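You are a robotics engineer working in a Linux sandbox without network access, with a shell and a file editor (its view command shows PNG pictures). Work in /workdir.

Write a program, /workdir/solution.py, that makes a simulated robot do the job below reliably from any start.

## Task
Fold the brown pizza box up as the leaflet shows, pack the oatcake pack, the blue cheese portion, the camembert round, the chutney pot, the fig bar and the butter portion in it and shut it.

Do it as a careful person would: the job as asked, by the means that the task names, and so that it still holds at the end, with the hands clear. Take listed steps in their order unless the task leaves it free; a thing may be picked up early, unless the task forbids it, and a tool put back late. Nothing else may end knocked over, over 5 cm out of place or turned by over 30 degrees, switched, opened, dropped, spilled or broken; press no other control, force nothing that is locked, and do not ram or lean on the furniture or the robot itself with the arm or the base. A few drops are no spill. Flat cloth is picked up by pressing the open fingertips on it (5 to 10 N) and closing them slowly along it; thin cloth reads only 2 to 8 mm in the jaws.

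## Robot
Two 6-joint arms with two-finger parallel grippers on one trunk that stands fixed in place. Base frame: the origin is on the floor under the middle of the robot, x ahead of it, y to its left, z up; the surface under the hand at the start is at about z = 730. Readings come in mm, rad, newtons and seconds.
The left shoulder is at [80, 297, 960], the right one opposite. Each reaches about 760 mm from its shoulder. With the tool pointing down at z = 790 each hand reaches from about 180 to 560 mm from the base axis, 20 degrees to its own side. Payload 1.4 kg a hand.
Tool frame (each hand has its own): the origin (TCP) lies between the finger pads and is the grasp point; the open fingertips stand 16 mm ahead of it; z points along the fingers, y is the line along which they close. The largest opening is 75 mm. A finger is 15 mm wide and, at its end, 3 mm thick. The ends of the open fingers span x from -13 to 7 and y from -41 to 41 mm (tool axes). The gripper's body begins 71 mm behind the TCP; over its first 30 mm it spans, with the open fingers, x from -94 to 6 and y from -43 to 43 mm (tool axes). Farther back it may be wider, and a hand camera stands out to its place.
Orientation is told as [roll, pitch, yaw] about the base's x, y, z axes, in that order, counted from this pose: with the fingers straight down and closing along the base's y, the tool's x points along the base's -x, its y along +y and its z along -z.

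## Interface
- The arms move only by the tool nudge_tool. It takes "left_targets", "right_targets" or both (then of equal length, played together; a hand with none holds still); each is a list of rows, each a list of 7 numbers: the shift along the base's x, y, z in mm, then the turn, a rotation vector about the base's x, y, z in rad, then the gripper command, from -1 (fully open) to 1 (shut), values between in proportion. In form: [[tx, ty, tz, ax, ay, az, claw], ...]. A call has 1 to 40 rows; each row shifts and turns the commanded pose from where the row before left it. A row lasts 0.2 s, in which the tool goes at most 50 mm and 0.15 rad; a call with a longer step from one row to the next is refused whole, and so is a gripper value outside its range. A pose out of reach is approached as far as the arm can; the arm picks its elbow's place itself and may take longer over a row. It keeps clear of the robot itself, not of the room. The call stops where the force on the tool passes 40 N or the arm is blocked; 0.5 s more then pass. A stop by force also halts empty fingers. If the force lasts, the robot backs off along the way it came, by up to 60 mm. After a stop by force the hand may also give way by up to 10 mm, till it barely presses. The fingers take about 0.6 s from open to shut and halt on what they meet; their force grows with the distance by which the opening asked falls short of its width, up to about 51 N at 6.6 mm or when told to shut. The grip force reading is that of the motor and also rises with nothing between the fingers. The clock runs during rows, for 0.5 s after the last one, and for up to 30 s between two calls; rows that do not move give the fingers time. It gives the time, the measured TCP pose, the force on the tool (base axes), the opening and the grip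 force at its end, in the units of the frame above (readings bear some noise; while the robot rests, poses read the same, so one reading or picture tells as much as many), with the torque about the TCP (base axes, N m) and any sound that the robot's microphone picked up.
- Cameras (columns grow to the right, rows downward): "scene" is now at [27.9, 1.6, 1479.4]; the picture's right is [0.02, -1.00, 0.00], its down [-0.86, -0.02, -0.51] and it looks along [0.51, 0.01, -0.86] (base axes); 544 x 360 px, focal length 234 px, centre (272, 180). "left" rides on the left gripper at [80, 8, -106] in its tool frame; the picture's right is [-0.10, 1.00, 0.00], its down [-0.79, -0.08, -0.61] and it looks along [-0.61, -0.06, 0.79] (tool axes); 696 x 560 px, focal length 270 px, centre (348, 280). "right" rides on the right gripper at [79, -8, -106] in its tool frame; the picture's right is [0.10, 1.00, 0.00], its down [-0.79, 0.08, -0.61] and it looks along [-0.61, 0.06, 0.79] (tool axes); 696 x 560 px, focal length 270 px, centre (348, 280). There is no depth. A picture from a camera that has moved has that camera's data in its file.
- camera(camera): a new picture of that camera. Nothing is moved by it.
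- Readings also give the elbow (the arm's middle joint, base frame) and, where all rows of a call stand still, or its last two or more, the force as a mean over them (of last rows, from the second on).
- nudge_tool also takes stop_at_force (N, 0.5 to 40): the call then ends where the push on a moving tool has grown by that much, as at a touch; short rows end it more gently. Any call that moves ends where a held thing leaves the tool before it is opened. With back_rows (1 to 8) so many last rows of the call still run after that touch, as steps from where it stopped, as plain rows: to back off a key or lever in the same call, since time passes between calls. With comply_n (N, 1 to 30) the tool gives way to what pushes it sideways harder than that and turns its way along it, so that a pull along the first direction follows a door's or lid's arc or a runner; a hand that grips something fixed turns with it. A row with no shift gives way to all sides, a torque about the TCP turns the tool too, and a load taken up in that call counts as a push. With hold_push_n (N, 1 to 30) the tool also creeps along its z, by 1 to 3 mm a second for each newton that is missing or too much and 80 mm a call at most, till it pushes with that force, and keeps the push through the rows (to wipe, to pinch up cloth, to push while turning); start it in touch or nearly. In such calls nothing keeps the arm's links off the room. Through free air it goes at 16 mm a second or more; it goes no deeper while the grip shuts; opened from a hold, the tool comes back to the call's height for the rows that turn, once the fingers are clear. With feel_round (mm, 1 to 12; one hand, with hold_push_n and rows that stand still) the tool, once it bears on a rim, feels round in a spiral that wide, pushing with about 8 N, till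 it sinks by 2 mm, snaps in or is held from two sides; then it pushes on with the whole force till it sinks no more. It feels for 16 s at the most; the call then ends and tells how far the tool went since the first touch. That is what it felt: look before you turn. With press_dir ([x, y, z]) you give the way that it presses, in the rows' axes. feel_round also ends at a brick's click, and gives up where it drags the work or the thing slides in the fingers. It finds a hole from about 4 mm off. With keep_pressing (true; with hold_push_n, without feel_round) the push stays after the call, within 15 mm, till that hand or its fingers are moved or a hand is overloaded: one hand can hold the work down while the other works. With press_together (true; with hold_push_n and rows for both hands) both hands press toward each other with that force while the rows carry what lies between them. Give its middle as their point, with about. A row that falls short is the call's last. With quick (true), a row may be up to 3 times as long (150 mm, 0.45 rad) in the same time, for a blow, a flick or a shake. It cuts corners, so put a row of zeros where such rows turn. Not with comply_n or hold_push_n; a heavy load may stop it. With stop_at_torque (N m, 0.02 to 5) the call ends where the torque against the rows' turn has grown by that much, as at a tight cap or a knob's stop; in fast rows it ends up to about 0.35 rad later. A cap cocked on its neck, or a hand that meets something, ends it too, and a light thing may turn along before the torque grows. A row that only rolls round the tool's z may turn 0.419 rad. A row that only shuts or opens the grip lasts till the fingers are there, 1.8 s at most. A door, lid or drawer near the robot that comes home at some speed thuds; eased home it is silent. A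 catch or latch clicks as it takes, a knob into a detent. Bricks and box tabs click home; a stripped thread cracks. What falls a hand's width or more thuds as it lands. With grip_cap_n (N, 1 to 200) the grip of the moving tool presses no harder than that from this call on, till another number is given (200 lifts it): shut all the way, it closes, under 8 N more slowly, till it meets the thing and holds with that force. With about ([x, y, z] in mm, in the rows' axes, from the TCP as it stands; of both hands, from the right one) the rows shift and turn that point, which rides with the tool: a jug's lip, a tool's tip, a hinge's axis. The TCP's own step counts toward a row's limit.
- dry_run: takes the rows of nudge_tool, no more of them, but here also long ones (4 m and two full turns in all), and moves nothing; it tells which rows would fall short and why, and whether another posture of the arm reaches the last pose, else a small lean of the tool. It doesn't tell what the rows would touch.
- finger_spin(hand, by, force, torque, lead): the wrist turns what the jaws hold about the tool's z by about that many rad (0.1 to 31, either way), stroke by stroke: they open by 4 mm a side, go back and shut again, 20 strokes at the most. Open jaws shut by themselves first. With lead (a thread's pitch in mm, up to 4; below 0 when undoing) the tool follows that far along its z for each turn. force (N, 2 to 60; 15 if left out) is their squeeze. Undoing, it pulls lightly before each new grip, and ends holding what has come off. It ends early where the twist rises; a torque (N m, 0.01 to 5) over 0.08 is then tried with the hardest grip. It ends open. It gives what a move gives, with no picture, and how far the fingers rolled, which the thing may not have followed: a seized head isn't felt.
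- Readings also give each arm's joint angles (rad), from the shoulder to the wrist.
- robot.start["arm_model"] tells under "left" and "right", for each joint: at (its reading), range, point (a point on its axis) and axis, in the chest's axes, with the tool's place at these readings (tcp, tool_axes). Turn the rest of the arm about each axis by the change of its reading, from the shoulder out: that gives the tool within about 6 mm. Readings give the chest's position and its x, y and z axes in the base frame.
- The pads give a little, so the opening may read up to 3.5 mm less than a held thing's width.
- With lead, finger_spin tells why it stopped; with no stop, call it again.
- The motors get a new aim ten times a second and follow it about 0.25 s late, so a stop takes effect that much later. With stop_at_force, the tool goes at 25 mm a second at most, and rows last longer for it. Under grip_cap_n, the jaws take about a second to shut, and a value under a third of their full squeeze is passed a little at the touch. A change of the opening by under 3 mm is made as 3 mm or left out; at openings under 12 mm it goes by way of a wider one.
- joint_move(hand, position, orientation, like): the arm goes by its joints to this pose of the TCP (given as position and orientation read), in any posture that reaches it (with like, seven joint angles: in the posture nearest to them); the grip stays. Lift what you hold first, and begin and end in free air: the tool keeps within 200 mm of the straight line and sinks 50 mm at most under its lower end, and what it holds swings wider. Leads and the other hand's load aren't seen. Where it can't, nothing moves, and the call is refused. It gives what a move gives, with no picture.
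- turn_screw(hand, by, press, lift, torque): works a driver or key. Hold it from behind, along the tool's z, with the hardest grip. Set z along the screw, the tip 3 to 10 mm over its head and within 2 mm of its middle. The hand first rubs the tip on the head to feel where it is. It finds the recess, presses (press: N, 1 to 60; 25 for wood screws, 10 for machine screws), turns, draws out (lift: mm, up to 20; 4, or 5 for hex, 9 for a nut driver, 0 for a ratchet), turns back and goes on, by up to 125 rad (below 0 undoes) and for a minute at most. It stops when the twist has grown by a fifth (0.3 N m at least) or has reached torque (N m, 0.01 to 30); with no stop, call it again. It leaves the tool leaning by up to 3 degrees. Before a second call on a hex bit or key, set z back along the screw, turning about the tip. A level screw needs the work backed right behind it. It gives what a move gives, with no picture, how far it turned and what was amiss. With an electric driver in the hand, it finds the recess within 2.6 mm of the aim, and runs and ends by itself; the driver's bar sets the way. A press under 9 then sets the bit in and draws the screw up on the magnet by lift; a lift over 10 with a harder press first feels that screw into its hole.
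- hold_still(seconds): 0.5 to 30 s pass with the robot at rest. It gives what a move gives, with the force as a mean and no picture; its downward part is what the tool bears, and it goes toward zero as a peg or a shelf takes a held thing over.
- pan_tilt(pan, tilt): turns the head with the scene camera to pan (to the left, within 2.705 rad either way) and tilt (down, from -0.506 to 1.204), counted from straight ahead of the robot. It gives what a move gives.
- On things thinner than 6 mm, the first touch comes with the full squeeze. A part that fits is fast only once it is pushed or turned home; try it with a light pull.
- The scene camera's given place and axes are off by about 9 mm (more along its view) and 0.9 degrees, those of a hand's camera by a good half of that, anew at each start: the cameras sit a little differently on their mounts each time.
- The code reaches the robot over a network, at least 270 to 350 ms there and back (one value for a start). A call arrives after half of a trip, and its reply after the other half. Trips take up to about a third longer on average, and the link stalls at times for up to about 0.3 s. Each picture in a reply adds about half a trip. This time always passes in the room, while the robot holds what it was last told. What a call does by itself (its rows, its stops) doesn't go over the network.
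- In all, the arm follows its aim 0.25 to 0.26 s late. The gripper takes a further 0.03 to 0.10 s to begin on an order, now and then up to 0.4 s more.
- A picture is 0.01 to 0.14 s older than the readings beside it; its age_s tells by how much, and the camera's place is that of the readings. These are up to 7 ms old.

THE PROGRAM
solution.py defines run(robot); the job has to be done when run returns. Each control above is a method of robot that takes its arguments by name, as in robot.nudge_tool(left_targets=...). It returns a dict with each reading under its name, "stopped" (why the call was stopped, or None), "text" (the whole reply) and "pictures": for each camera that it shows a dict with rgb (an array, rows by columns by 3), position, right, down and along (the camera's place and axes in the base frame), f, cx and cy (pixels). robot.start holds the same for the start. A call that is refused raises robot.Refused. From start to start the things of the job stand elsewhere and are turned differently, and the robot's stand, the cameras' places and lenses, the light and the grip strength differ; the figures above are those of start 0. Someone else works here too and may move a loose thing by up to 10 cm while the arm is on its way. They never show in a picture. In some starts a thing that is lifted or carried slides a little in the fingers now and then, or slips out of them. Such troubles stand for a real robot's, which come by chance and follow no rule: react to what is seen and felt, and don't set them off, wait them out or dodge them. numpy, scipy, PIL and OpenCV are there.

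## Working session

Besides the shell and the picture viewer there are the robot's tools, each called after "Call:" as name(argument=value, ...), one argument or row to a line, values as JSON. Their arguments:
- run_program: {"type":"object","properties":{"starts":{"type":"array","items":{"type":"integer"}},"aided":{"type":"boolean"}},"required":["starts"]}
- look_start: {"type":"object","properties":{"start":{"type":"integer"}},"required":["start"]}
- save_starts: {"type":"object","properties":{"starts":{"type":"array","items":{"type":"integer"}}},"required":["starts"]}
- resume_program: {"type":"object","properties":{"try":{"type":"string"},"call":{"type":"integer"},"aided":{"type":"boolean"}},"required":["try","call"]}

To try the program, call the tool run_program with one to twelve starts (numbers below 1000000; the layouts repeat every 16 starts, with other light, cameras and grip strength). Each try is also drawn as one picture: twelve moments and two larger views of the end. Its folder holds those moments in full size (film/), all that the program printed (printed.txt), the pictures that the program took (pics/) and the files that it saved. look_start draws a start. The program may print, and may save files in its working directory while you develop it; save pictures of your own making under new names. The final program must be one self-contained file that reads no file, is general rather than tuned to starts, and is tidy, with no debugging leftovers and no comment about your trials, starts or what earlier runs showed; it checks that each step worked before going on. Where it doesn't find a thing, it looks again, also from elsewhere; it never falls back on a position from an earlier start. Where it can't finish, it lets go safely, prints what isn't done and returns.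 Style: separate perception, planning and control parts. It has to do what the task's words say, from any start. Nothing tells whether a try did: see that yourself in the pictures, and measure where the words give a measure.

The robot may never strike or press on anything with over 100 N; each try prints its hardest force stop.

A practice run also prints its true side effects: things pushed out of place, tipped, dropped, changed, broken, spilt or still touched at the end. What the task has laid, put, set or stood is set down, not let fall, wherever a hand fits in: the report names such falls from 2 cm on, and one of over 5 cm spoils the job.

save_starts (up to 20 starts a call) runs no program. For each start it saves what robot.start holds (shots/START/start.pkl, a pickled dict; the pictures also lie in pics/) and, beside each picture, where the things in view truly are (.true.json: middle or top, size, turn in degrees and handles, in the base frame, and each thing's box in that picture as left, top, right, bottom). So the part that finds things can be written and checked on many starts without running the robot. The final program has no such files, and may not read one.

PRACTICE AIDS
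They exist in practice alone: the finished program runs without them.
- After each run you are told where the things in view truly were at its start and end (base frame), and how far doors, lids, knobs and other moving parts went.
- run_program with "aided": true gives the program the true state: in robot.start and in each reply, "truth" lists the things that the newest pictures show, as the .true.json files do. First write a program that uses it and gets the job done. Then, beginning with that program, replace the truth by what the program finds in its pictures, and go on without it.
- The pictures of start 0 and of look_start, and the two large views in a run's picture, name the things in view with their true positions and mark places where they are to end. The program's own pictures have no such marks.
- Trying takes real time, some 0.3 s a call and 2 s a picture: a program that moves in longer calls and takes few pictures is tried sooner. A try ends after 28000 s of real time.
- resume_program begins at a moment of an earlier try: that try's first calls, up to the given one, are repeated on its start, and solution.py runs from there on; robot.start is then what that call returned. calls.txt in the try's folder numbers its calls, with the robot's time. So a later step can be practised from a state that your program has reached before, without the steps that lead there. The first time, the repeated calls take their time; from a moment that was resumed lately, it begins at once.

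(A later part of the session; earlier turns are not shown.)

```bash
cd /workdir; sed -n 420,860p src/e_plan.py
```

```text
        self.belief.loosen(8, 2)
        hand.go(point, speed=45)
        hand.go(force=-2 * UP)
        hand.go(*crease.astride(roll, height), 3, SHUT, force=-5 * UP, moment=0.4 * crease.axis, speed=70)
        hand.rest(5)
        self.body.play()
        if not hand.holds(1.2, 12):
            return self.bench.let_go(hand, 70)
        for r in (max(roll, 4), 13, 22):
            hand.go(*crease.astride(r, height), force=-2 * UP, moment=0.4 * crease.axis)
        if work is not None:
            self.bench.shift([hand], work)
            crease = Crease(name, work)
        top = first(range(top, 20, -1), lambda r: hand.reaches(*crease.astride(r + 1, height)))
        for r in np.linspace(22, top, 7)[1:]:
            hand.go(*crease.astride(r, height), force=-6 * UP, moment=0.7 * crease.axis)
        self.body.wait(10)
        self.overfolds[name] += hand.holds(1.2, 12) and hand.tip()[1][:, 2] @ crease.out > sin(40)
        for r in np.linspace(top, 15, 7)[1:]:
            hand.go(*crease.astride(r, height), force=-UP * r / top * 3)
        self.bench.shift([hand], end)
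        hand.go(*Crease(name, end).astride(4, height))
        self.bench.let_go(hand)
        self.bench.expect(name, 85, 55, 100)

    def work_on(self, name, top, work, end):
        """One pass on a flat panel, by how far it has got; True once it stands."""
        crease, angle = Crease(name, self.belief.place), self.belief.angle(name)
        lifted, self.just_lifted = self.just_lifted == name, None
        if lifted:
            self.roll_up(crease, np.clip(angle, 8, 16))
        elif angle < 17:
            self.lift(crease)
            self.just_lifted = name
        elif angle < 23:
            self.roll_up(crease, angle)
        else:
            self.bend_over(crease, angle, top, work, end)

    def stands(self, name):
        return self.measure(name) > 70 and self.overfolds[name] > 0 or self.overfolds[name] > 2

    def near_side(self):
        name, site = 'near side', self.bench.site
        if self.stands(name):
            return True
        crease = Crease(name, self.belief.place)
        miss = site.near_crease + 10 - crease.point[0]
        if self.belief.angle(name) < 50 and not -22 < miss < 12:
            return self.bench.drag(np.array([miss, -8, 0]))
        work = np.array([max(site.edge + 40, 360), site.walls[1], 0])
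        self.work_on(name, 56, work, site.walls)

    def far_side(self):
        if self.stands('far side'):
            return True
        if self.bench.astray(self.bench.site.walls, (22, 45, 12)):
            return self.bench.carry(self.bench.site.walls)
        self.work_on('far side', 58, None, self.bench.site.walls)

    def pin(self, spot, bearings):
        """Press the blank down with a left fingertip, the hand slanting out of the right one's way."""
        hand, point = self.left, self.bench.frame.at(*spot, CARD)
        ways = [turn(UP, bearing) @ self.bench.frame.X for bearing in bearings]
        R = first((tool_axes(out * sin(slant) - UP * cos(slant), -out) for out in ways for slant in range(48, 70, 3)),
                  lambda R: all(hand.reaches(point + p, R, 1, 26) for p in (10 * R[:, 2], HOVER * UP)))
        self.bench.travel(hand, point + HOVER * UP, R, 26, 1)
        hand.go(point + 3 * UP, speed=90)
        hand.rest(1)
        hand.go(point, force=-8 * UP)
        self.body.play(slack=25)

    def turn_ear(self, name):
        """Take an ear from above and turn it in about its crease, far past square."""
        hand, frame = self.right, self.bench.frame
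        sx, sy = np.sign(PANELS[name].outline.mean(0)[:2])
        found = self.belief.angle(name)

        def pose(lean, angle, rise=0):
            axis = UP * cos(lean) + sx * frame.X * sin(lean)
            ear = turn(axis, sx * sy * angle) @ (sy * frame.Y)
            return frame.at(94 * sx, 95.5 * sy, CARD / 2) + 22 * axis + 42 * ear + rise * UP, tool_axes(-axis, cross(sx * ear, axis))

        lean = first(np.arange(4 if sx < 0 else 0, -12, -2), lambda a: all(hand.reaches(*pose(a, *p)) for p in ((40, 0), (85, 50))))
        start = first(found + np.arange(0, 20, 2), lambda a: all(hand.reaches(*pose(lean, a, z)) for z in (0, 50)))
        top = first(range(150, 110, -3), lambda a: hand.reaches(*pose(lean, a)))
        self.bench.travel(hand, *pose(lean, start, 50), 45 + 1.5 * (start - found))
        hand.go(*pose(lean, start), speed=80)
        hand.go(width=3, squeeze=10)
        hand.rest(3)
        self.body.play(cap=18)
        self.bench.expect(name, found, -15, 100)
        self.belief.loosen(3, 1)
        if not hand.holds(1, 10):
            return self.bench.let_go(hand, 45)
        for angle in np.arange(top, start, -7.5)[::-1]:
            hand.go(*pose(lean, angle), moment=-0.15 * sx * sy * pose(lean, 0)[1][:, 2], swing=0.7)
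        self.body.wait(12 if sy > 0 else 2)
        for angle in np.arange(top, 84, -7.5)[1:]:
            hand.go(*pose(lean, angle), swing=0.7)
        hand.rest(1)
        self.body.play()
        held = hand.holds(1, 10)
        self.bench.let_go(hand, 28)
        self.bench.expect(name, *((86, 60, 100) if held else (found, -15, 100)))

    def ears(self, side, spot, bearings):
        """Turn both ears of a side in, with the blank pinned at a spot."""
        bench, names = self.bench, (side + ' front ear', side + ' back ear')
        bench.inspect(self.right, (0, -60, HOVER + 20), 90, names[:1])
        if names[1] in bench.doubts:
            bench.inspect(self.right, (0, -30, HOVER + 20), -80, names)
        open_ears = [name for name in names if self.belief.angle(name) < 66]
        if not open_ears:
            return True
        if bench.astray(bench.site.walls):
            return bench.carry(bench.site.walls)
        bench.hover(self.right, bench.frame.at(0, -70, HOVER + 20), 90)
        self.pin(spot, bearings)
        for name in open_ears:
            bench.confirm(self.right)
            self.turn_ear(name)
        self.left.go()
        self.left.go(self.left.aimed_tip(1)[0] + HOVER * UP)
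        bench.park(self.left)

    def near_ears(self):
        return self.ears('near', (70, 185), (-100, -90))

    def far_ears(self):
        site = self.bench.site
        return self.ears('far', (max(site.edge + 30 - site.walls[0], -60), 142), (-44, -52, -60, -68))

    def front_edge(self):
        """Raise the end of the front strip, so that a finger gets under it."""
        angle = self.measure('inner') + self.belief.angle('rim')
        crease = Crease('inner', self.belief.place)
        if angle > 14:
            return True
        self.belief.set_angle('rim', 3, 3)
        if angle < 7:
            self.lift(crease, 14, 36)
        else:
            self.roll_up(crease, angle, 42, 9)

    def front_wall(self):
        """While the right hand holds the near side upright, roll the front strip over the ears and seat its tabs."""
        bench, hand, site = self.bench, self.left, self.bench.site
        bench.inspect(self.right, (-30, -20, HOVER + 10), 90)
        bench.grip_side('far side', -10, 6)
        bench.let_go(self.right, 30)
        self.belief.loosen(3, 1)
        bench.inspect(self.right, (-30, -20, HOVER + 10), 90)
        bench.grip_side('near side', -45, 0, 22)
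        bench.shift([self.right], site.front)
        self.press_side()
        bench.travel(hand, bench.frame.at(-5, 225, HOVER), bench.frame.front_tool(-42, 8), 0, -1)
        bench.confirm(self.right)
        if 'front' not in bench.doubts:
            bench.confirm(hand)
        self.body.heard = ''
        bench.expect('front', 45, 0, 100)
        self.sweep(self.UNDER_STRIP, self.FRONT_UP)
        if bench.astray(site.rolled, (99, 50, 99)):
            self.right.go(force=5 * bench.frame.Y - 3 * UP)
            self.body.play()
            bench.shift([self.right, hand], site.rolled)
            self.press_side()
            bench.look(self.right)
        self.sweep(self.OVER_RIM, self.RIM_DOWN)
        latched = self.seat_tabs()
        bench.let_go(hand, 36 if latched else 75)
        bench.park(hand)
        if latched:
            for name, angle in (('front', 90), ('rim', 86), ('inner', 94), ('near side', 89), ('far side', 89)):
                bench.expect(name, angle)
            self.right.go(moment=-0.25 * bench.frame.Y)
            bench.shift([self.right], site.near_wing)
        bench.let_go(self.right)
        return latched

    def press_side(self):
        frame = self.bench.frame
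        self.right.go(force=2.5 * frame.Y - 14 * UP, moment=0.15 * frame.Y)

    def sweep(self, *paths):
        """Lead the inner left fingertip through the marks of these paths."""
        hand, frame = self.left, self.bench.frame
        for marks in paths:
            lean = first(range(6, 50, 2), lambda a: all(hand.reaches(frame.at(-5, y, z), frame.front_tool(roll, a - 2), -1, width + 15)
                                                        for y, z, roll, width, *_ in marks))
            for y, z, roll, width, along, up in marks:
                hand.go(frame.at(-5, y, z), frame.front_tool(roll, lean), width, finger=-1, force=along * frame.Y + up * UP, speed=60)
                hand.rest(1)
                if y < 200:
                    self.body.play()

    def seat_tabs(self):
        """Squeeze the double wall flat at its foot, then ease the grip and stroke it down till both tabs have clicked."""
        hand, frame = self.left, self.bench.frame
        for stroke, (roll, cap, push) in enumerate(self.STROKES):
            R = self.bench.front_pose(hand, [frame.at(-5, 96, z) for z in (4, 32)], roll)
            try:
                if stroke:
                    hand.go(force=-2 * UP)
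                    hand.go(width=36)
                    hand.rest(1)
                    hand.go(frame.at(-5, 96, 30), R, finger=0, speed=40)
                    hand.rest(1)
                hand.go(frame.at(-5, 76, 16), R, 40, finger=-1, speed=40)
                hand.rest(1)
                self.body.play(cap=200)
                hand.go(frame.at(-5, 96, 12), width=8, squeeze=SHUT, finger=0, force=-frame.Y - UP, speed=40)
                hand.rest(6)
                self.body.play()
                hand.rest(2)
                hand.go(frame.at(-5, 96, 6), force=-frame.Y - push * UP, speed=40)
                hand.rest(4)
                self.body.play(cap=cap)
            except Interrupted:
                hand.cancel()
                self.press_side()
                self.body.play(cap=200)
            if self.body.heard.count('click') >= 2:
                return True
        return 'click' in self.body.heard

    def flap(self):
        site = self.bench.site
        if self.stands('flap'):
            return True
        if self.bench.astray(site.near_wing, (35, 60, 15)):
            return self.bench.carry(site.near_wing)
        self.work_on('flap', 52, None, site.near_wing)

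    def near_wing(self):
        name, site = 'near wing', self.bench.site
        if self.stands(name):
            return True
        crease = Crease(name, self.belief.place)
        miss = abs(crease.point[0] - Crease(name, site.near_wing).point[0])
        if miss > self.bench.leeway(site.near_wing, 14) or not self.right.reaches(crease.point + HOVER * UP, crease.tool(-4), crease.finger, 75):
            return self.bench.carry(site.near_wing)
        self.work_on(name, 61, crease.place_for(*((258, -10) if site.edge > 310 else (238, -3))), site.far_wing)

    def far_wing(self):
        site = self.bench.site
        if self.stands('far wing'):
            return True
        if self.bench.astray(site.far_wing, (22, 60, 12)):
            return self.bench.carry(site.far_wing)
        self.work_on('far wing', 60, None, site.packing)

    def hold_front(self):
        """Clamp the front wall with the left hand, keep the box off the tray, and press it on the table."""
        hand, bench = self.left, self.bench
        for arrived in (False, True):
            frame = bench.frame
            point = frame.at(-5, 95, 26)
            bench.travel(hand, point + 52 * UP, bench.front_pose(hand, (point, point + 55 * UP), -2), 45)
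            if not arrived:
                bench.confirm(hand)
        hand.go(point, speed=80)
        hand.go(width=9, squeeze=SHUT)
        hand.rest(3)
        self.body.play(cap=200)
        if not hand.holds(5, 16):
            raise Interrupted('missed the front wall')
        excess = self.belief.place[1] - bench.site.packing[1]
        if excess > 12:
            hand.go(point - excess * frame.Y, force=-2 * frame.Y, speed=50)
            hand.rest(2)
            self.body.play()
        felt = frame.local(hand.tip()[0])[1] - 95.7
        self.belief.place[:2] += felt * frame.Y[:2]
        self.belief.loosen(3, 1)
        hand.go(point + felt * frame.Y, force=-10 * UP)
        self.body.play()

    def back_wall(self):
        """Swing the lid up by its near wing, which folds the back wall; it then stands half open."""
        bench, hand = self.bench, self.right
        if 'back' in bench.doubts:
            bench.inspect(hand, (-150, -120, 150), 0, ['back'])
            if self.belief.angle('back') + self.belief.angle('lid') > 20:
                return True
        bench.inspect(hand, (0, -200, HOVER + 10), 90)
        if bench.astray(bench.site.packing, (25, 30, 9)):
            return bench.carry(bench.site.packing)
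        self.hold_front()
        frame, start = bench.frame, self.belief.angle('back')

        def pose(angle, rise=0):
            """The wing pivots between the pads; late in the swing the hand rolls along, to keep clear of the flap."""
            pivot = frame.on_lid(0.95 * angle, 0.05 * angle, -91, 152, 29) + rise * UP
            tools = (turn(frame.X, roll) @ upright(frame.place[2] + 90) for roll in np.arange(min(10 - 0.15 * angle, 66 - angle), -30, -3))
            R = first(tools, lambda R: hand.reaches(pivot + 10 * R[:, 2], R))
            return pivot + 10 * R[:, 2], R

        bench.travel(hand, *pose(start, 55), 40)
        hand.go(*pose(start), speed=70)
        hand.go(width=3, squeeze=20)
        hand.rest(4)
        self.body.play(cap=16)
        if not hand.holds(1, 10):
            raise Interrupted('missed the wing')
        bench.expect('back', 30, 0, 70)
        self.belief.set_angle('lid', 0, 3)
        for angle in np.linspace(start, 88, 15)[1:]:
            hand.go(*pose(angle))
        self.body.wait(12)
        for angle in np.linspace(88, 40, 9)[1:]:
            hand.go(*pose(angle))
        hand.go(width=26)
        hand.rest(2)
        hand.go(hand.aimed_tip()[0] + 60 * (frame.Y * sin(40) + UP * cos(40)))
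        self.body.play(cap=200)
        bench.let_go(self.left)
        self.belief.loosen(5, 1.5)

    def push_lid(self, back, lid, along, forward, down):
        """Lead the right fingertip to a point of the lid's outside, for these angles of back wall and lid."""
        frame = self.bench.frame
        point = frame.on_lid(back, lid, -5, along, -4)
        R = self.bench.front_pose(self.right, [point], 62 - 0.48 * lid, 20)
        self.right.go(point, R, force=forward * frame.Y - down * UP, speed=80 if lid < 20 else 45)

    def stand_lid_up(self):
        """With the box clamped, push the lid from behind till it leans forward a little."""
        bench, left, right = self.bench, self.left, self.right
        self.hold_front()
        frame, back, lid = bench.frame, self.belief.angle('back'), self.belief.angle('lid')
        _, y, z = frame.local(frame.on_lid(back, lid, 0, 188, 0))
        start = frame.at(-5, min(y - 40, -300), np.clip(z - 30, 50, 110))
        bench.travel(right, start, bench.front_pose(right, [start], 62, 20), 0)
        bench.expect('back', 55, 0, 95)
        for angle in np.linspace(back + lid + 8, 90, 5):
            self.push_lid(angle, 0, 140, 0.5, 0)
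        self.body.play()
        left.go(force=-10 * UP, moment=0.3 * frame.X)
        self.push_lid(90, 10, 138, 1, 0.5)
        self.push_lid(90, 20, 132, 0.5, 1.5)
        right.rest(2)
        self.body.play()
        left.go()
        left.go(width=30)
        left.rest(2)
        left.go(frame.at(-5, 96, 58), speed=80)
        left.go(frame.at(-5, 100, 80), bench.front_pose(left, [frame.at(-5, 100, 80)], -18))

    def back_stop(self):
        """Set the left fingertips against the front wall, and note where they feel it."""
        hand, frame = self.left, self.bench.frame
        R = self.bench.front_pose(hand, [frame.at(0, y, z) for y in (75, 135) for z in (38, 110)], -60)
        if self.belief.angle('lid') > 25:
            self.bench.travel(hand, frame.at(0, 135, 85), R, 0)
        hand.go(frame.at(0, 135, 75), R, 0)
        hand.go(frame.at(0, 128, 38), speed=80)
        hand.go(frame.at(0, 103, 38), force=-frame.Y - 0.5 * UP, speed=40)
        hand.rest(2)
        self.body.play()

    def lower_lid(self, marks):
        """Press the lid down till the wings are in; the left hand then leaves the front wall."""
        frame = self.bench.frame
        for back, lid, *push in marks:
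            self.push_lid(back, lid, *push)
            self.right.rest(2)
            self.body.play()
            if lid > 55 and (self.right.tip()[0] - self.right.aimed_tip()[0])[2] > 12:
                raise Interrupted('a wing is caught')
        self.belief.place[:2] += np.clip(frame.local(self.left.tip()[0])[1] - 103, -3, 15) * frame.Y[:2]
        self.left.go(self.bench.frame.at(0, 130, 42))
        self.left.go(self.bench.frame.at(0, 135, 90))
        self.left.rest(2)

    def lid_angle(self):
        """How far the half-shut lid is down: roughly by the right fingertip, finely by the flap's lower edge."""
        frame, shot = self.bench.frame, self.body.shoot(self.left)
        _, y, z = frame.local(self.right.tip()[0])
        felt = 93.5 - deg(np.arctan2(z - 50.5, y + 99.2))
        angles = np.arange(min(felt, 70) - 10, 77, 0.25)
        lines = np.array([[frame.on_flap(lid, 82, x, PANELS['flap'].length) for x in range(-68, -20, 3)] for lid in angles])
        index, strength = lower_edge(shot, self.belief.camera(shot)[0], lines)
        return angles[index] if strength > 0.2 else min(felt, 76)

    def tuck_flap(self, lid):
        """Press the flap inward with the left fingertips, and lead it down behind the front wall with both hands."""
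        hand, frame = self.left, self.bench.frame
        push, spot = -5 * frame.Y - 2 * UP, frame.on_flap(lid, 82, 0, 27)
        hand.go(spot + 25 * frame.Y, speed=60)
        hand.rest(1)
        self.body.settle(hand)
        hand.go(spot, speed=40)
        hand.rest(2)
        self.body.play()
        for share, angle in zip([0.3, 0.6] + [1] * 11, np.r_[lid, lid, lid, np.linspace(lid, 80, 10)]):
            self.push_lid(90, angle, 62, 1.5 * share, 4 + 2.5 * share)
            hand.go(frame.on_flap(angle, 82 + 30 * share, 0, 26), force=share * push, speed=60)
        self.push_lid(90, 86, 58, 2, 11)
        self.right.rest(4)
        self.body.play()
        hand.go(frame.at(0, 125, 64), speed=50)
        self.right.rest(4)
        self.body.play()

    def shut(self):
        """Push the lid over from behind, lower its wings into the box, tuck the flap in and press the lid home."""
        bench, left, right = self.bench, self.left, self.right
        bench.park(right)
        again = self.belief.angle('lid') > 25
        if again:
            bench.inspect(left, (0, 120, 110), -60)
            start = bench.frame.on_lid(45, 45, -5, 50, -25)
            bench.travel(right, start, bench.front_pose(right, [start], 45, 20), 0)
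        else:
            self.stand_lid_up()
        self.back_stop()
        self.belief.set_angle('lid', 50, 8)
        self.belief.loosen(6, 2)
        self.lower_lid(self.RIGHTING if again else self.LOWERING)
        lid = self.lid_angle()
        if lid < 61:
            self.push_lid(90, 69, 66, 0, 4.5)
            right.rest(3)
            lid = self.lid_angle()
        self.tuck_flap(lid)
        self.push_lid(90, 90, 58, 3, 17)
        self.body.wait(15)
        frame = bench.frame
        right.go()
        right.go(right.aimed_tip()[0] + 90 * UP - 50 * frame.Y, speed=70)
        view = frame.at(0, 160, 130)
        left.go(view, bench.front_pose(left, [view], -45), 60)
        self.body.wait(5)
        shot = bench.food_shot(left)
        return not shows_food(shot, self.belief.camera(shot)[0], np.array([frame.at(*spot, 21) for spot in spots_around((0, 5), 88, 4)]))
```

```bash
cd /workdir; cat src/f_pack.py src/c_food.py
```

```text
def finger_outline(width):
    """Points on the outside of the fingers, the gripper's body and its camera, in the tool frame."""
    zs = np.linspace(-65, 16, 12)
    lows, thicks = (np.interp(zs, [-65, -45, -15, 0, 16], v) for v in ([-94, -55, -30, -18, -6], [30, 20, 8, 5, 3]))
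    points = [(x, s * (width / 2 + y), z) for z, low, thick in zip(zs, lows, thicks) for x, y in ((low, 2), (7, thick)) for s in (-1, 1)]
    return np.array(points + [(x, y, z) for x, z in ((-94, -71), (10, -71), (106, -104)) for y in (-50, 0, 50)])


class Grasp:
    """A way to take a food: the hand, whether the jaws span its length, and how far the fingers slant."""

    def __init__(self, food, hand, lengthwise, pitch):
        self.food, self.hand, self.lengthwise, self.pitch = food, hand, lengthwise, pitch
        self.span = food.length if lengthwise else food.width

    def poses(self, place, floor):
        """Fingertip poses that hold the food at a place, each with its cost."""
        hand, centre = self.hand, np.r_[place[:2], floor + self.food.height / 2]
        bearing = hand.bearing(centre)
        headings = bearing + np.array([0, -30, 30, -60, 60]) if self.food.round else place[2] + 90 * self.lengthwise + np.array([0, 180])
        for heading in headings:
            for lean in (0, 5, 10, 15):
                R = turn(turn(UP, bearing) @ EY, -lean) @ turn(UP, heading) @ turn(EY, -self.pitch) @ DOWN_POSE
                low = 1 + 7 * abs(R[2, 0]) + self.span / 2 * abs(R[2, 1])
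                tip = np.r_[place[:2], floor + low] + (15 * R[2, 0] + 3) * unit(R[:, 0] * [1, 1, 0])
                if hand.reaches(tip, R) and hand.reaches(np.r_[tip[:2], TABLE + HOVER], R):
                    yield lean ** 2 / 20 + abs((heading - bearing + 180) % 360 - 180) / 90, tip, R
                    break

    def pick(self):
        return min(self.poses(self.food.place, self.food.floor), key=lambda p: p[0], default=(np.inf,))

    def put(self, frame, slot):
        options = []
        for cost, tip, R in self.poses(np.r_[frame.at(*slot, 0)[:2], frame.place[2] + 90], TABLE + CARD):
            x, y, z = frame.local(tip + (finger_outline(self.span + 9) - tip_offset(0, 0)) @ R.T).T
            inside = np.minimum(92.5 - abs(x), np.minimum(89 - y, y + 94))
            room = min(inside[(z < 54) & (inside > -25)].min(), ((z + 1.4 * (y + 99)) / 1.7)[y < -99].min(initial=99))
            options.append((cost + max(5 - room, 0) ** 2 / 12, tip, R))
        return min(options, key=lambda p: p[0], default=(np.inf,))


class Packer:
    """Moves the foods from the tray into the box."""

    SLOTS = [(51, -39), (0, -39), (51, 33), (-51, -39), (0, 33), (-51, 33)]

    def __init__(self, bench):
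        self.bench, self.body = bench, bench.body
        self.packed = []

    def grasps(self, food):
        for hand in self.body.hands:
            for lengthwise in (True,) if food.round else (True, False):
                for pitch in (5, 15, 25, 33, 41, 50):
                    grasp = Grasp(food, hand, lengthwise, pitch)
                    cost = grasp.pick()[0] + abs(pitch - 15) / 15 + (not lengthwise) + 2 * (hand is self.bench.right)
                    if cost < np.inf:
                        yield cost, grasp

    def plan(self, loose):
        """Share the free slots out among the loose foods; gives (grasp, slot) pairs, the farthest slot first."""
        if not loose:
            return []
        frame = self.bench.frame
        taken = np.array([frame.local(np.r_[food.place[:2], TABLE])[:2] for food in self.packed] + [(999, 999)])
        free = sorted(self.SLOTS, key=lambda slot: -norm((taken - slot) / (51, 72), axis=1).min())[:len(loose)]
        table = []
        for food in loose:
            grasps = sorted(self.grasps(food), key=lambda g: g[0])
            table.append([])
            for slot in free:
                best = (1e3, None)
                for cost, grasp in grasps:
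                    if cost < best[0]:
                        best = min(best, (cost + grasp.put(frame, slot)[0], grasp), key=lambda g: g[0])
                table[-1].append(best)
        pairs = zip(*linear_sum_assignment([[cost for cost, _ in row] for row in table]))
        return sorted([(table[i][k][1], free[k]) for i, k in pairs if table[i][k][1]], key=lambda p: self.SLOTS.index(p[1]))

    def sight(self, hand, food, reach):
        """Measure a food's place anew from where the hand is."""
        return not self.bench.seek_foods(self.bench.food_shot(hand), [food], spots_around(food.place, reach, 4), 0.44)

    def take(self, grasp):
        bench, hand, food = self.bench, grasp.hand, grasp.food
        bench.park(self.body.other(hand))
        for _ in range(3):
            before, pose = food.place.copy(), grasp.pick()[1:]
            if not pose:
                raise Interrupted('out of reach')
            bench.travel(hand, np.r_[pose[0][:2], TABLE + HOVER], pose[1], 75)
            if not self.sight(hand, food, 16):
                food.place = None
                raise Interrupted('food not where expected')
            if norm(food.place[:2] - before[:2]) < 12:
                break
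        pose = grasp.pick()[1:]
        if not pose:
            raise Interrupted('out of reach')
        tip, R = pose
        hand.go(tip + 28 * UP, R, min(grasp.span + 19, 75), speed=90)
        hand.rest(1)
        self.body.settle(hand, cap=200)
        hand.go(tip, speed=40)
        hand.go(force=-1.5 * UP)
        hand.rest(1)
        hand.go(width=grasp.span, squeeze=SHUT)
        hand.rest(9)
        self.body.play(cap=5)
        if not hand.holds(grasp.span - 6, grasp.span + 6):
            raise Interrupted('missed the food')
        hand.aim.width = hand.width

    def set_down(self, hand, tip, R):
        hand.go(tip + 30 * UP, R, speed=70)
        hand.rest(1)
        self.body.settle(hand)
        hand.go(tip, speed=35)
        hand.go(force=-2 * UP)
        hand.rest(2)
        self.body.play()
        self.bench.let_go(hand, hand.width + 10)

    def stow(self, grasp, slot):
        """Set the held food down in its slot, wherever the box is now; if that fails, set it back."""
        bench, hand, food = self.bench, grasp.hand, grasp.food
        searched = False
        for _ in range(5):
            try:
                before, pose = bench.frame, grasp.put(bench.frame, slot)[1:]
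                if not pose:
                    break
                bench.park(self.body.other(hand))
                bench.travel(hand, np.r_[pose[0][:2], TABLE + HOVER + 8], pose[1])
                if not bench.look(hand) and not searched:
                    searched = bench.search()
                elif norm(bench.frame.at(*slot, 0) - before.at(*slot, 0)) < 12:
                    self.set_down(hand, *(grasp.put(bench.frame, slot)[1:] or pose))
                    food.place, food.floor = np.r_[bench.frame.at(*slot, 0)[:2], bench.frame.place[2] + 90], TABLE + CARD
                    return self.packed.append(food)
            except Interrupted:
                hand.cancel()
                if not hand.holds(grasp.span - 6, grasp.span + 4):
                    raise
        _, tip, R = grasp.pick()
        bench.travel(hand, np.r_[tip[:2], TABLE + HOVER], R)
        self.set_down(hand, tip, R)
        raise Interrupted('no room for the food')

    def take_stock(self):
        """See from above which foods lie in the box."""
        bench, missing = self.bench, self.bench.foods
        bench.park(bench.right)
        for spot, heading in (((-20, 30, 130), -45), ((10, 60, 110), -90), ((-20, 0, 110), -10)):
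            if missing is bench.foods or any(food in self.packed for food in missing):
                shot = bench.inspect(bench.left, spot, heading)
                spots = [bench.frame.at(*spot, 0)[:2] for spot in spots_around((0, 0), 76, 4)]
                for food in missing:
                    food.floor = TABLE + CARD
                missing = bench.seek_foods(shot, missing, np.array(spots), 0.48)
        self.packed = [food for food in bench.foods if food not in missing]
        return missing

    def pack(self):
        loose = self.take_stock()
        if not loose:
            return True
        lost = self.bench.scout(loose)
        for grasp, slot in self.plan([food for food in loose if food not in lost]):
            self.take(grasp)
            self.stow(grasp, slot)


def job(bench, folder, packer):
    """The steps in their order: what each one does, its method, and how often it may be tried."""
    return [('find the things', bench.survey, 3), ('fold the near side up', folder.near_side, 16),
            ('fold the far side up', folder.far_side, 14), ('turn the near ears in', folder.near_ears, 6),
            ('lift the front strip', folder.front_edge, 8), ('turn the far ears in', folder.far_ears, 6),
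            ('roll the front wall', folder.front_wall, 4),
            ('fold the flap', folder.flap, 12), ('fold the near wing', folder.near_wing, 14),
            ('fold the far wing', folder.far_wing, 14), ('raise the back wall', folder.back_wall, 5),
            ('pack the foods', packer.pack, 10), ('shut the lid', folder.shut, 3)]


def work(bench, steps):
    for index, (_, step, tries) in enumerate(steps):
        if not bench.persist(step, tries):
            print('Not done:', '; '.join(name for name, *_ in steps[index:]))
            break
    else:
        print('The box is folded, packed and shut.')
    bench.persist(bench.stand_clear, 3)


def run(robot):
    bench = Bench(robot)
    work(bench, job(bench, Folder(bench), Packer(bench)))


def table_edge(views):
    """The x of the table's front edge, from (shot, camera) pairs: the longest straight break along y."""
    xs, ys = np.arange(190, 420, 2.0), np.arange(-620, 200, 5.0)
    grid = np.stack([*np.meshgrid(xs, ys, indexing='ij'), np.full((len(xs), len(ys)), TABLE)], -1)
    votes, counts = 0, 0
    for shot, camera in views:
        pixels, depth = camera.project(grid)
        colours = gaussian_filter1d(lookup(shot.colours, pixels), 2, axis=1)
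        seen = (lookup(shot.clear, pixels) > 0.5) & (depth > 50)
        wood = np.median(colours[-25:][seen[-25:]], 0) if seen[-25:].any() else 0
        strange = np.minimum(norm(colours - wood, axis=2), 1.0)
        rise = np.roll(strange, 2, 0) - np.roll(strange, -2, 0)
        plain = 1 - uniform_filter1d(strange, 15, axis=0, origin=-7)
        seen &= np.roll(seen, 2, 0) & np.roll(seen, -2, 0)
        votes += (np.clip(rise / 0.15, 0, 1) * plain * seen).sum(1)
        counts += seen.sum(1)
    share = (votes / (counts + 30))[2:-2]
    return xs[2:-2][share.argmax()] if share.max() > 0.2 else xs[0]


class Food:
    """A food as a prism of one colour. Its place is x, y and the heading of its long side."""

    def __init__(self, name, length, width, height, hue, hue_spread, saturation):
        self.name, self.length, self.width, self.height = name, length, width, height
        self.hue, self.hue_spread, self.saturation = hue, hue_spread, saturation
        self.round = length == width
        self.place, self.floor = None, TABLE + 4
        if self.round:
            angles = np.arange(24) * 15
            self.normals = np.c_[cos(angles), sin(angles)]
            self.outline = self.normals * width / 2
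        else:
            sides = [(1, 0), (0, 1), (-1, 0), (0, -1)]
            self.normals = np.repeat(sides, 6, 0)
            along = np.tile(np.linspace(-0.85, 0.85, 6), 4)[:, None]
            self.outline = (self.normals + along * self.normals[:, ::-1]) * [length / 2, width / 2]

    @staticmethod
    def spread(places, vectors):
        c, s = cos(places[:, 2:]), sin(places[:, 2:])
        return np.stack([c * vectors[:, 0] - s * vectors[:, 1], s * vectors[:, 0] + c * vectors[:, 1]], -1)

    def colour_map(self, shot):
        hue, saturation, value = cv2.split(shot.hsv)
        low, high = self.saturation
        fits = np.exp(-(((hue - self.hue + 180) % 360 - 180) / self.hue_spread) ** 4)
        fits *= np.clip((saturation - low) / 0.08 + 1, 0, 1) * np.clip((high - saturation) / 0.08 + 1, 0, 1)
        return (fits * np.clip(value / (0.15 if low else 0.25) - 0.8, 0, 1)).astype('f4')

    def fit(self, shot, camera, places, colour, gap):
        """How well the silhouette (judged `gap` mm to either side) and the colour fit at each place."""
        normals, outline = self.spread(places, self.normals), places[:, None, :2] + self.spread(places, self.outline)
        facing = ((camera.position[:2] - outline) * normals).sum(2) > 0

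        def pixels(outward, height):
            return camera.project(np.concatenate([outline + outward * normals, np.full_like(outline[..., :1], height)], 2))[0]

        total, count, top = 0, 0, self.floor + self.height
        for height, weight in ((top, 1 - 0.4 * facing), (self.floor, 0.6 * facing)):
            inner, outer, beyond = (pixels(k * gap, height) for k in (-1, 1, 3))
            a, b, c = (lookup(shot.colours, p) for p in (inner, outer, beyond))
            contrast = np.maximum(norm(a - b, axis=2) - 0.4 * norm(b - c, axis=2), 0)
            weight = weight * (lookup(shot.clear, inner) > 0.5)
            total, count = total + (contrast / (contrast + 0.08) * weight).sum(1), count + weight.sum(1)
        inside = pixels(-5, top)
        seen = lookup(shot.clear, inside) > 0.5
        coloured = (lookup(colour, inside) * seen).sum(1) / np.maximum(seen.sum(1), 1)
        return total / np.maximum(count, 22) * np.minimum(1.4 * coloured, 0.7 + 0.3 * coloured)

    def seek(self, shot, camera, spots):
        """Look for the food around the given spots; gives its best place and the quality of the fit."""
        colour = self.colour_map(shot)
        pixels = camera.project(np.c_[spots, np.full(len(spots), self.floor + self.height)])[0]
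        spots = spots[lookup(cv2.blur(colour * shot.clear, (9, 9)), pixels) > 0.3]
        if not len(spots):
            return None, 0.0
        places = np.array([(*spot, yaw) for spot in spots for yaw in ([0] if self.round else range(0, 180, 20))])
        scores = np.concatenate([self.fit(shot, camera, part, colour, 4) for part in np.array_split(places, len(places) // 20000 + 1)])
        steps, results = np.array(list(np.ndindex(5, 5, 5))) - 2.0, []
        for _ in range(5):
            place = places[scores.argmax()]
            scores = np.where((abs(places - place) < (15, 15, 30)).all(1), 0, scores)
            for size, gap in ((2, 3), (1, 2), (0.5, 1.5)):
                trials = place + steps * size * [1, 1, 0 if self.round else 2.5]
                fits = self.fit(shot, camera, trials, colour, gap)
                place = np.average(trials, 0, np.exp(60 * (fits - fits.max())))
            results.append((place, fits.max()))
        return max(results, key=lambda r: r[1])


def shows_food(shot, camera, points):
    """Whether the green, blue or purple of the foods shows at these points of the room."""
    pixels = camera.project(points)[0]
    hue, saturation, value = lookup(shot.hsv, np.rint(pixels)).T
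    seen = lookup(shot.clear, pixels) > 0.5
    return (seen & (saturation > 0.35) & (value > 0.1) & (hue > 75) & (hue < 340)).sum() > 0.01 * seen.sum()


def lower_edge(shot, camera, lines):
    """Which of these lines, listed from the top down, is the lower edge of a lit face over a dark gap, and how clearly."""
    darkest = np.percentile(lookup(shot.grey, camera.project(lines)[0]), 15, axis=1)
    drop = -gaussian_filter1d(darkest, 1.5, order=1)
    return drop.argmax(), drop.max()


def foods():
    return [Food('oatcake pack', 54, 44, 18, 24, 10, (0.25, 1)), Food('blue cheese portion', 52, 40, 17, 218, 30, (0.12, 1)),
            Food('camembert round', 44, 44, 18, 40, 60, (0, 0.28)), Food('chutney pot', 42, 42, 18, 312, 35, (0.15, 1)),
            Food('fig bar', 55, 30, 17, 105, 30, (0.2, 1)), Food('butter portion', 42, 34, 16, 47, 9, (0.45, 1))]
```

```bash
cd /workdir; cat src/d_ctl.py
```

```text
# ======================================================================================= control

FRICTION = np.array([0.0048, 0.017, 0.012, 0.013, 0.012, 0.010])    # dead band of each joint, rad
STIFFNESS = np.array([80, 80, 80, 10, 10, 10.0])                     # N m / rad
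FLEX = rad([0.2, 0.03, 0.11, 0.4, 0.32, 0.3])                        # bend that the readings miss, rad / N m
HOVER, SHUT, NONE = 72.0, 75.0, np.zeros(3)


class Interrupted(Exception):
    """A move was stopped, refused or is out of reach."""


def clearance(spheres, others):
    return (norm(spheres[:, None, :3] - others[:, :3], axis=2) - spheres[:, None, 3] - others[:, 3]).min(initial=np.inf)


class Hand:
    """Turns aims for a fingertip (pose, width, push) into rows that allow for the arm's errors, sag and friction."""

    def __init__(self, name, start):
        self.name = name
        self.arm = self.nominal = Arm(start, name)
        self.offsets, self.gains = np.zeros((2, 6))
        self.aim = SimpleNamespace(width=75.0, squeeze=0.0, finger=0, load=0.0)
        self.restart(start)
        self.adrift = False

    def true_joints(self, joints):
        return joints + self.offsets + self.gains * (joints - self.arm.home)

    def nominal_joints(self, q):
        return (q - self.offsets + self.gains * self.arm.home) / (1 + self.gains)

    def calibrate(self, arm, offsets, gains):
        joints = self.nominal_joints(self.aim.q)
        self.arm, self.offsets, self.gains = arm, offsets, gains
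        self.aim.q = self.true_joints(joints)
        self.sent = copy.copy(self.aim)

    def read(self, reply):
        self.read_pose = (np.array(reply[self.name + '_position']),
                          Rotation.from_euler('xyz', reply[self.name + '_orientation']).as_matrix() @ DOWN_POSE)
        self.read_joints = self.nominal.follow(*self.read_pose, np.array(reply[self.name + '_joint angles'])[JOINTS], -0.1)[0]
        self.bent_joints = self.read_joints + FLEX * (self.arm.gravity(self.read_joints) - self.aim.torque)
        self.width, self.grip = reply[self.name + '_gripper_width'], reply[self.name + '_gripper_force']

    def restart(self, reply):
        """Aim at where the arm is, as the robot does after a stop."""
        aim = self.aim
        aim.torque, aim.lead, aim.force, aim.moment = np.zeros(6), np.zeros(6), NONE, NONE
        self.read(reply)
        aim.q, aim.plain, aim.pose = self.q, self.read_joints, self.read_pose
        self.rows, self.sent, self.adrift = [], copy.copy(aim), True

    def rejoin(self, done):
        """After a harmless stop, lead from where the arm is back to the rows that were still to come."""
        rows, (p, R) = np.reshape(self.rows[done:], (-1, 7)), self.aim.pose
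        for row in rows[::-1]:
            p, R = p - row[:3], spin(-row[3:6]) @ R
        step = np.r_[p - self.read_pose[0], turn_between(self.read_pose[1], R)] / 5
        self.rows = [[*map(float, step), float(rows[0, 6]) if len(rows) else self.claw()]] * 5 + rows.tolist()
        self.adrift = True

    def cancel(self):
        self.rows, self.aim = [], copy.copy(self.sent)

    @property
    def q(self):
        return self.true_joints(self.bent_joints)

    def tip(self, finger=0):
        """Where the fingertip is, and the tool's orientation."""
        p, R = self.arm.pose(self.q)
        return p + R @ tip_offset(finger, self.width), R

    def aimed_tip(self, finger=0):
        p, R = self.arm.pose(self.aim.q)
        return p + R @ tip_offset(finger, self.aim.width), R

    def spheres(self):
        return self.arm.spheres(self.aim.q, self.aim.width)

    def holds(self, least, most):
        return least <= self.width <= most

    def joints_for(self, point, R, finger=0, width=0.0):
        """Joint angles that put the fingertip there, clear of their limits and of the trunk, or None."""
        q = self.arm.solve(point - R @ tip_offset(finger, width), R)
        if q is None:
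            return None
        joints, (x, _, z, radius) = self.nominal_joints(q), self.arm.spheres(q, width)[12:].T
        free = np.minimum(joints - self.arm.low, self.arm.high - joints).min() > 0.03
        trunk = np.hypot(np.maximum(x - 135, 0), np.maximum(abs(z - 845) - 45, 0)) - radius
        return q if free and trunk.min() > 15 else None

    def reaches(self, point, R, finger=0, width=0.0):
        return self.joints_for(point, R, finger, width) is not None

    def bearing(self, point):
        return deg(np.arctan2(*(point - self.arm.points[0])[1::-1]))

    def leaned(self, point, R):
        """The orientation nearest to R, leaning to or from the shoulder, in which the point is reached."""
        axis = cross(point - self.arm.points[0], UP)
        for lean in sorted(range(-45, 70, 3), key=abs):
            if self.reaches(point, turn(axis, lean) @ R):
                return turn(axis, lean) @ R
        raise Interrupted('out of reach')

    def claw(self):
        return float(np.clip(1 - 2 * (self.aim.width - self.aim.squeeze) / 75, -1, 1))

    def add_row(self, q, lead=1.0):
        aim = self.aim
        p, R, points, axes = self.arm.chain(q)
        aim.torque = cross(axes, p + R @ tip_offset(aim.load, aim.width) - points) @ aim.force / 1000 + axes @ aim.moment
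        plain = self.nominal_joints(q) - FLEX * self.arm.gravity(q) + aim.torque * (FLEX + 1 / STIFFNESS)
        aim.lead = np.clip(aim.lead + 4 * (plain - aim.plain), -FRICTION * lead, FRICTION * lead)
        pose = self.nominal.pose(np.clip(plain + aim.lead, self.arm.low + 0.01, self.arm.high - 0.01))
        step = np.r_[pose[0] - aim.pose[0], turn_between(aim.pose[1], pose[1])]
        count = int(max(norm(step[:3]) / 49, norm(step[3:]) / 0.148)) + 1
        self.rows += [[*map(float, step / count), self.claw()]] * count
        aim.q, aim.plain, aim.pose = q, plain, pose

    def rest(self, count):
        self.rows += [[0.0] * 6 + [self.claw()]] * count

    def go(self, point=None, R=None, width=None, squeeze=0.0, finger=None, force=NONE, moment=NONE, load=None,
           speed=120.0, swing=0.55):
        """Move the fingertip straight to a point, where it pushes with `force` and twists with `moment`.

        What is left out stays, but for the push. `load` shares the push between the fingers (-1 to 1)."""
        aim, old = self.aim, copy.copy(self.aim)
        aim.finger = aim.finger if finger is None else finger
        start, facing = self.aimed_tip(aim.finger)
        point, rotation = start if point is None else point, NONE if R is None else turn_between(facing, R)
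        width, aim.squeeze = (aim.width, aim.squeeze) if width is None else (width, squeeze)
        ends = {'width': width, 'force': force, 'moment': moment, 'load': aim.finger if load is None else load}
        count = int(max(max(norm(point - start), abs(width - old.width)) / speed / 0.2, norm(rotation) / swing / 0.2,
                        norm(force - old.force) / 4)) + 1
        for share in np.arange(1, count + 1) / count:
            for key, end in ends.items():
                setattr(aim, key, getattr(old, key) + (end - getattr(old, key)) * share)
            R = spin(rotation * share) @ facing
            q, short = self.arm.follow(start + (point - start) * share - R @ tip_offset(aim.finger, aim.width), R, aim.q)
            if short > 15:
                raise Interrupted('out of reach')
            self.add_row(q)

    def route(self, target, height):
        """Joint angles on the way to `target`: up to the height if need be, across, and down."""
        (start, _), end = self.aimed_tip(), self.arm.pose(target)
        end = end[0] + end[1] @ tip_offset(0, 0)
        corners = [start, np.r_[start[:2], max(start[2], TABLE + height)], np.r_[end[:2], max(end[2], TABLE + height)], end]
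        postures, path = [self.aim.q, self.aim.q, target, target], []
        for a, b, qa, qb in zip(corners, corners[1:], postures, postures[1:]):
            swing = max(norm(turn_between(self.arm.pose(qa)[1], self.arm.pose(qb)[1])), 0.8 * abs(qb - qa).max())
            count = int(np.ceil(max(norm(b - a) / 45, swing / 0.14) - 0.05))
            for share in np.arange(1, count + 1) / max(count, 1):
                q = qa + (qb - qa) * share
                R = self.arm.pose(q)[1]
                path.append(self.arm.follow(a + (b - a) * share - R @ tip_offset(0, 0), R, q, 0.04)[0])
        return path + [target]

    def travel(self, point, R, width, finger, obstacles):
        """Go through free air, as low as the obstacles (spheres) allow."""
        target = self.joints_for(point, R, finger, 0 if width is None else width)
        if target is None:
            raise Interrupted('out of reach')
        aim, ends, gaps = self.aim, [self.aim.q, target], {}
        wanted = min([12] + [clearance(self.arm.spheres(q, aim.width), obstacles) - 2 for q in ends])
        for height in (HOVER, 130, 200, 270, 330):
            gaps[height] = min(wanted, *(clearance(self.arm.spheres(q, aim.width), obstacles) for q in self.route(target, height)))
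            if gaps[height] == wanted:
                break
        dip = min(0.3 * norm((point - self.aimed_tip()[0])[:2]), 32)    # the joints lag unevenly on a long way
        aim.force, aim.moment, aim.finger = NONE, NONE, finger
        for q in self.route(target, max(gaps, key=gaps.get) + dip):
            if width is not None and self.aimed_tip()[0][2] > TABLE + HOVER - 15:
                aim.width, aim.squeeze = width, 0.0
            self.add_row(q)
        if width is not None:
            aim.width, aim.squeeze = width, 0.0
        self.rest(2)


class Body:
    """Both hands, and the calls to the robot."""

    def __init__(self, robot):
        self.robot = robot
        self.hands = self.left, self.right = Hand('left', robot.start), Hand('right', robot.start)
        self.reply, self.heard = robot.start, ''

    def other(self, hand):
        return self.left if hand is self.right else self.right

    def take(self, reply):
        self.reply = reply
        self.heard += str(reply.get('heard', ''))
        for hand in self.hands:
            hand.read(reply)

    def fell_short(self, hand):
        """How far the last call fell short of the hand's rows, in mm."""
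        notes = ' '.join(str(note) for key, note in self.reply.items() if key.startswith(hand.name + ' hand out of reach'))
        hand.adrift |= bool(notes)
        return max([max(float(mm), 150 * float(angle)) for mm, angle in re.findall(r'([\d.]+) mm and ([\d.]+) rad', notes)], default=0)

    def play(self, cap=None, slack=9, rejoins=3):
        """Send the rows that the hands have gathered; `cap` limits their grip from here on."""
        moving = [hand for hand in self.hands if hand.rows]
        count = max([len(hand.rows) for hand in moving], default=0)
        for hand in moving:
            hand.rest(count - len(hand.rows))
        for first in range(0, count, 40):
            call = {hand.name + '_targets': hand.rows[first:first + 40] for hand in moving}
            try:
                self.take(self.robot.nudge_tool(**call, **({} if cap is None else {'grip_cap_n': cap})))
            except self.robot.Refused as refusal:
                raise Interrupted(str(refusal))
            slip = re.search(r'row (\d+) \((left|right) hand\): the held thing left', self.reply['stopped'] or '')
            if slip and rejoins and not getattr(self, slip[2]).aim.squeeze:    # card has slid through open jaws
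                for hand in self.hands:
                    hand.rejoin(first + int(slip[1]) - 1)
                return self.play(cap, slack, rejoins - 1)
            lost = self.hands if self.reply['stopped'] else [hand for hand in moving if self.fell_short(hand) > slack]
            if lost:
                for hand in {*lost, *moving}:
                    hand.restart(self.reply)
                raise Interrupted(self.reply['stopped'] or 'fell short')
        for hand in moving:
            hand.rows, hand.sent = [], copy.copy(hand.aim)

    def wait(self, seconds):
        self.play()
        self.take(self.robot.hold_still(seconds=seconds))

    def settle(self, hand, cap=None):
        """Play the rows, then take out what the joints' friction has left of the way."""
        self.play(cap)
        for _ in range(2):
            if norm((hand.tip()[0] - hand.aimed_tip()[0])[:2]) < 2.5:
                break
            hand.aim.lead = hand.aim.lead + hand.aim.q - hand.q
            hand.add_row(hand.aim.q, lead=1.8)
            hand.rest(1)
            self.play()

    def regain(self, hand):
        """In free air: make the robot's commanded pose known again after a stop."""
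        position, R = hand.aim.pose
        angles = Rotation.from_matrix(R @ DOWN_POSE).as_euler('xyz')
        try:
            self.take(self.robot.joint_move(hand=hand.name, position=position.tolist(), orientation=angles.tolist(),
                                            like=list(self.reply[hand.name + '_joint angles'])))
            hand.adrift = False
        except self.robot.Refused:
            hand.adrift = True

    def withdraw(self, hand):
        """Let go, draw the fingers out along themselves and rise."""
        for step in range(4):
            point, R = hand.tip()
            if step and point[2] > TABLE + HOVER - 12:
                break
            try:
                if step == 0:
                    hand.go(point, R, hand.width, finger=0)
                    hand.go(width=min(hand.width + 25, 75))
                    hand.rest(2)
                    point = point - 30 * R[:, 2]
                    hand.go(point, hand.leaned(point, R), speed=70)
                hand.go(width=75)
                hand.rest(1)
                point = point + UP * max(TABLE + HOVER + 5 - point[2], 10)
                hand.go(point, hand.leaned(point, R))
                hand.rest(1)
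                self.play(cap=200)
            except Interrupted:
                hand.cancel()
        if hand.adrift:
            self.regain(hand)

    def shoot(self, hand, picture=None):
        self.play()
        other = self.other(hand)
        picture = picture or self.robot.camera(camera=hand.name)['pictures'][hand.name]
        return Shot(picture, hand.name, hand.nominal, hand.read_joints, hand.bent_joints, hand.width,
                    other.arm.spheres(other.q, other.width))
```

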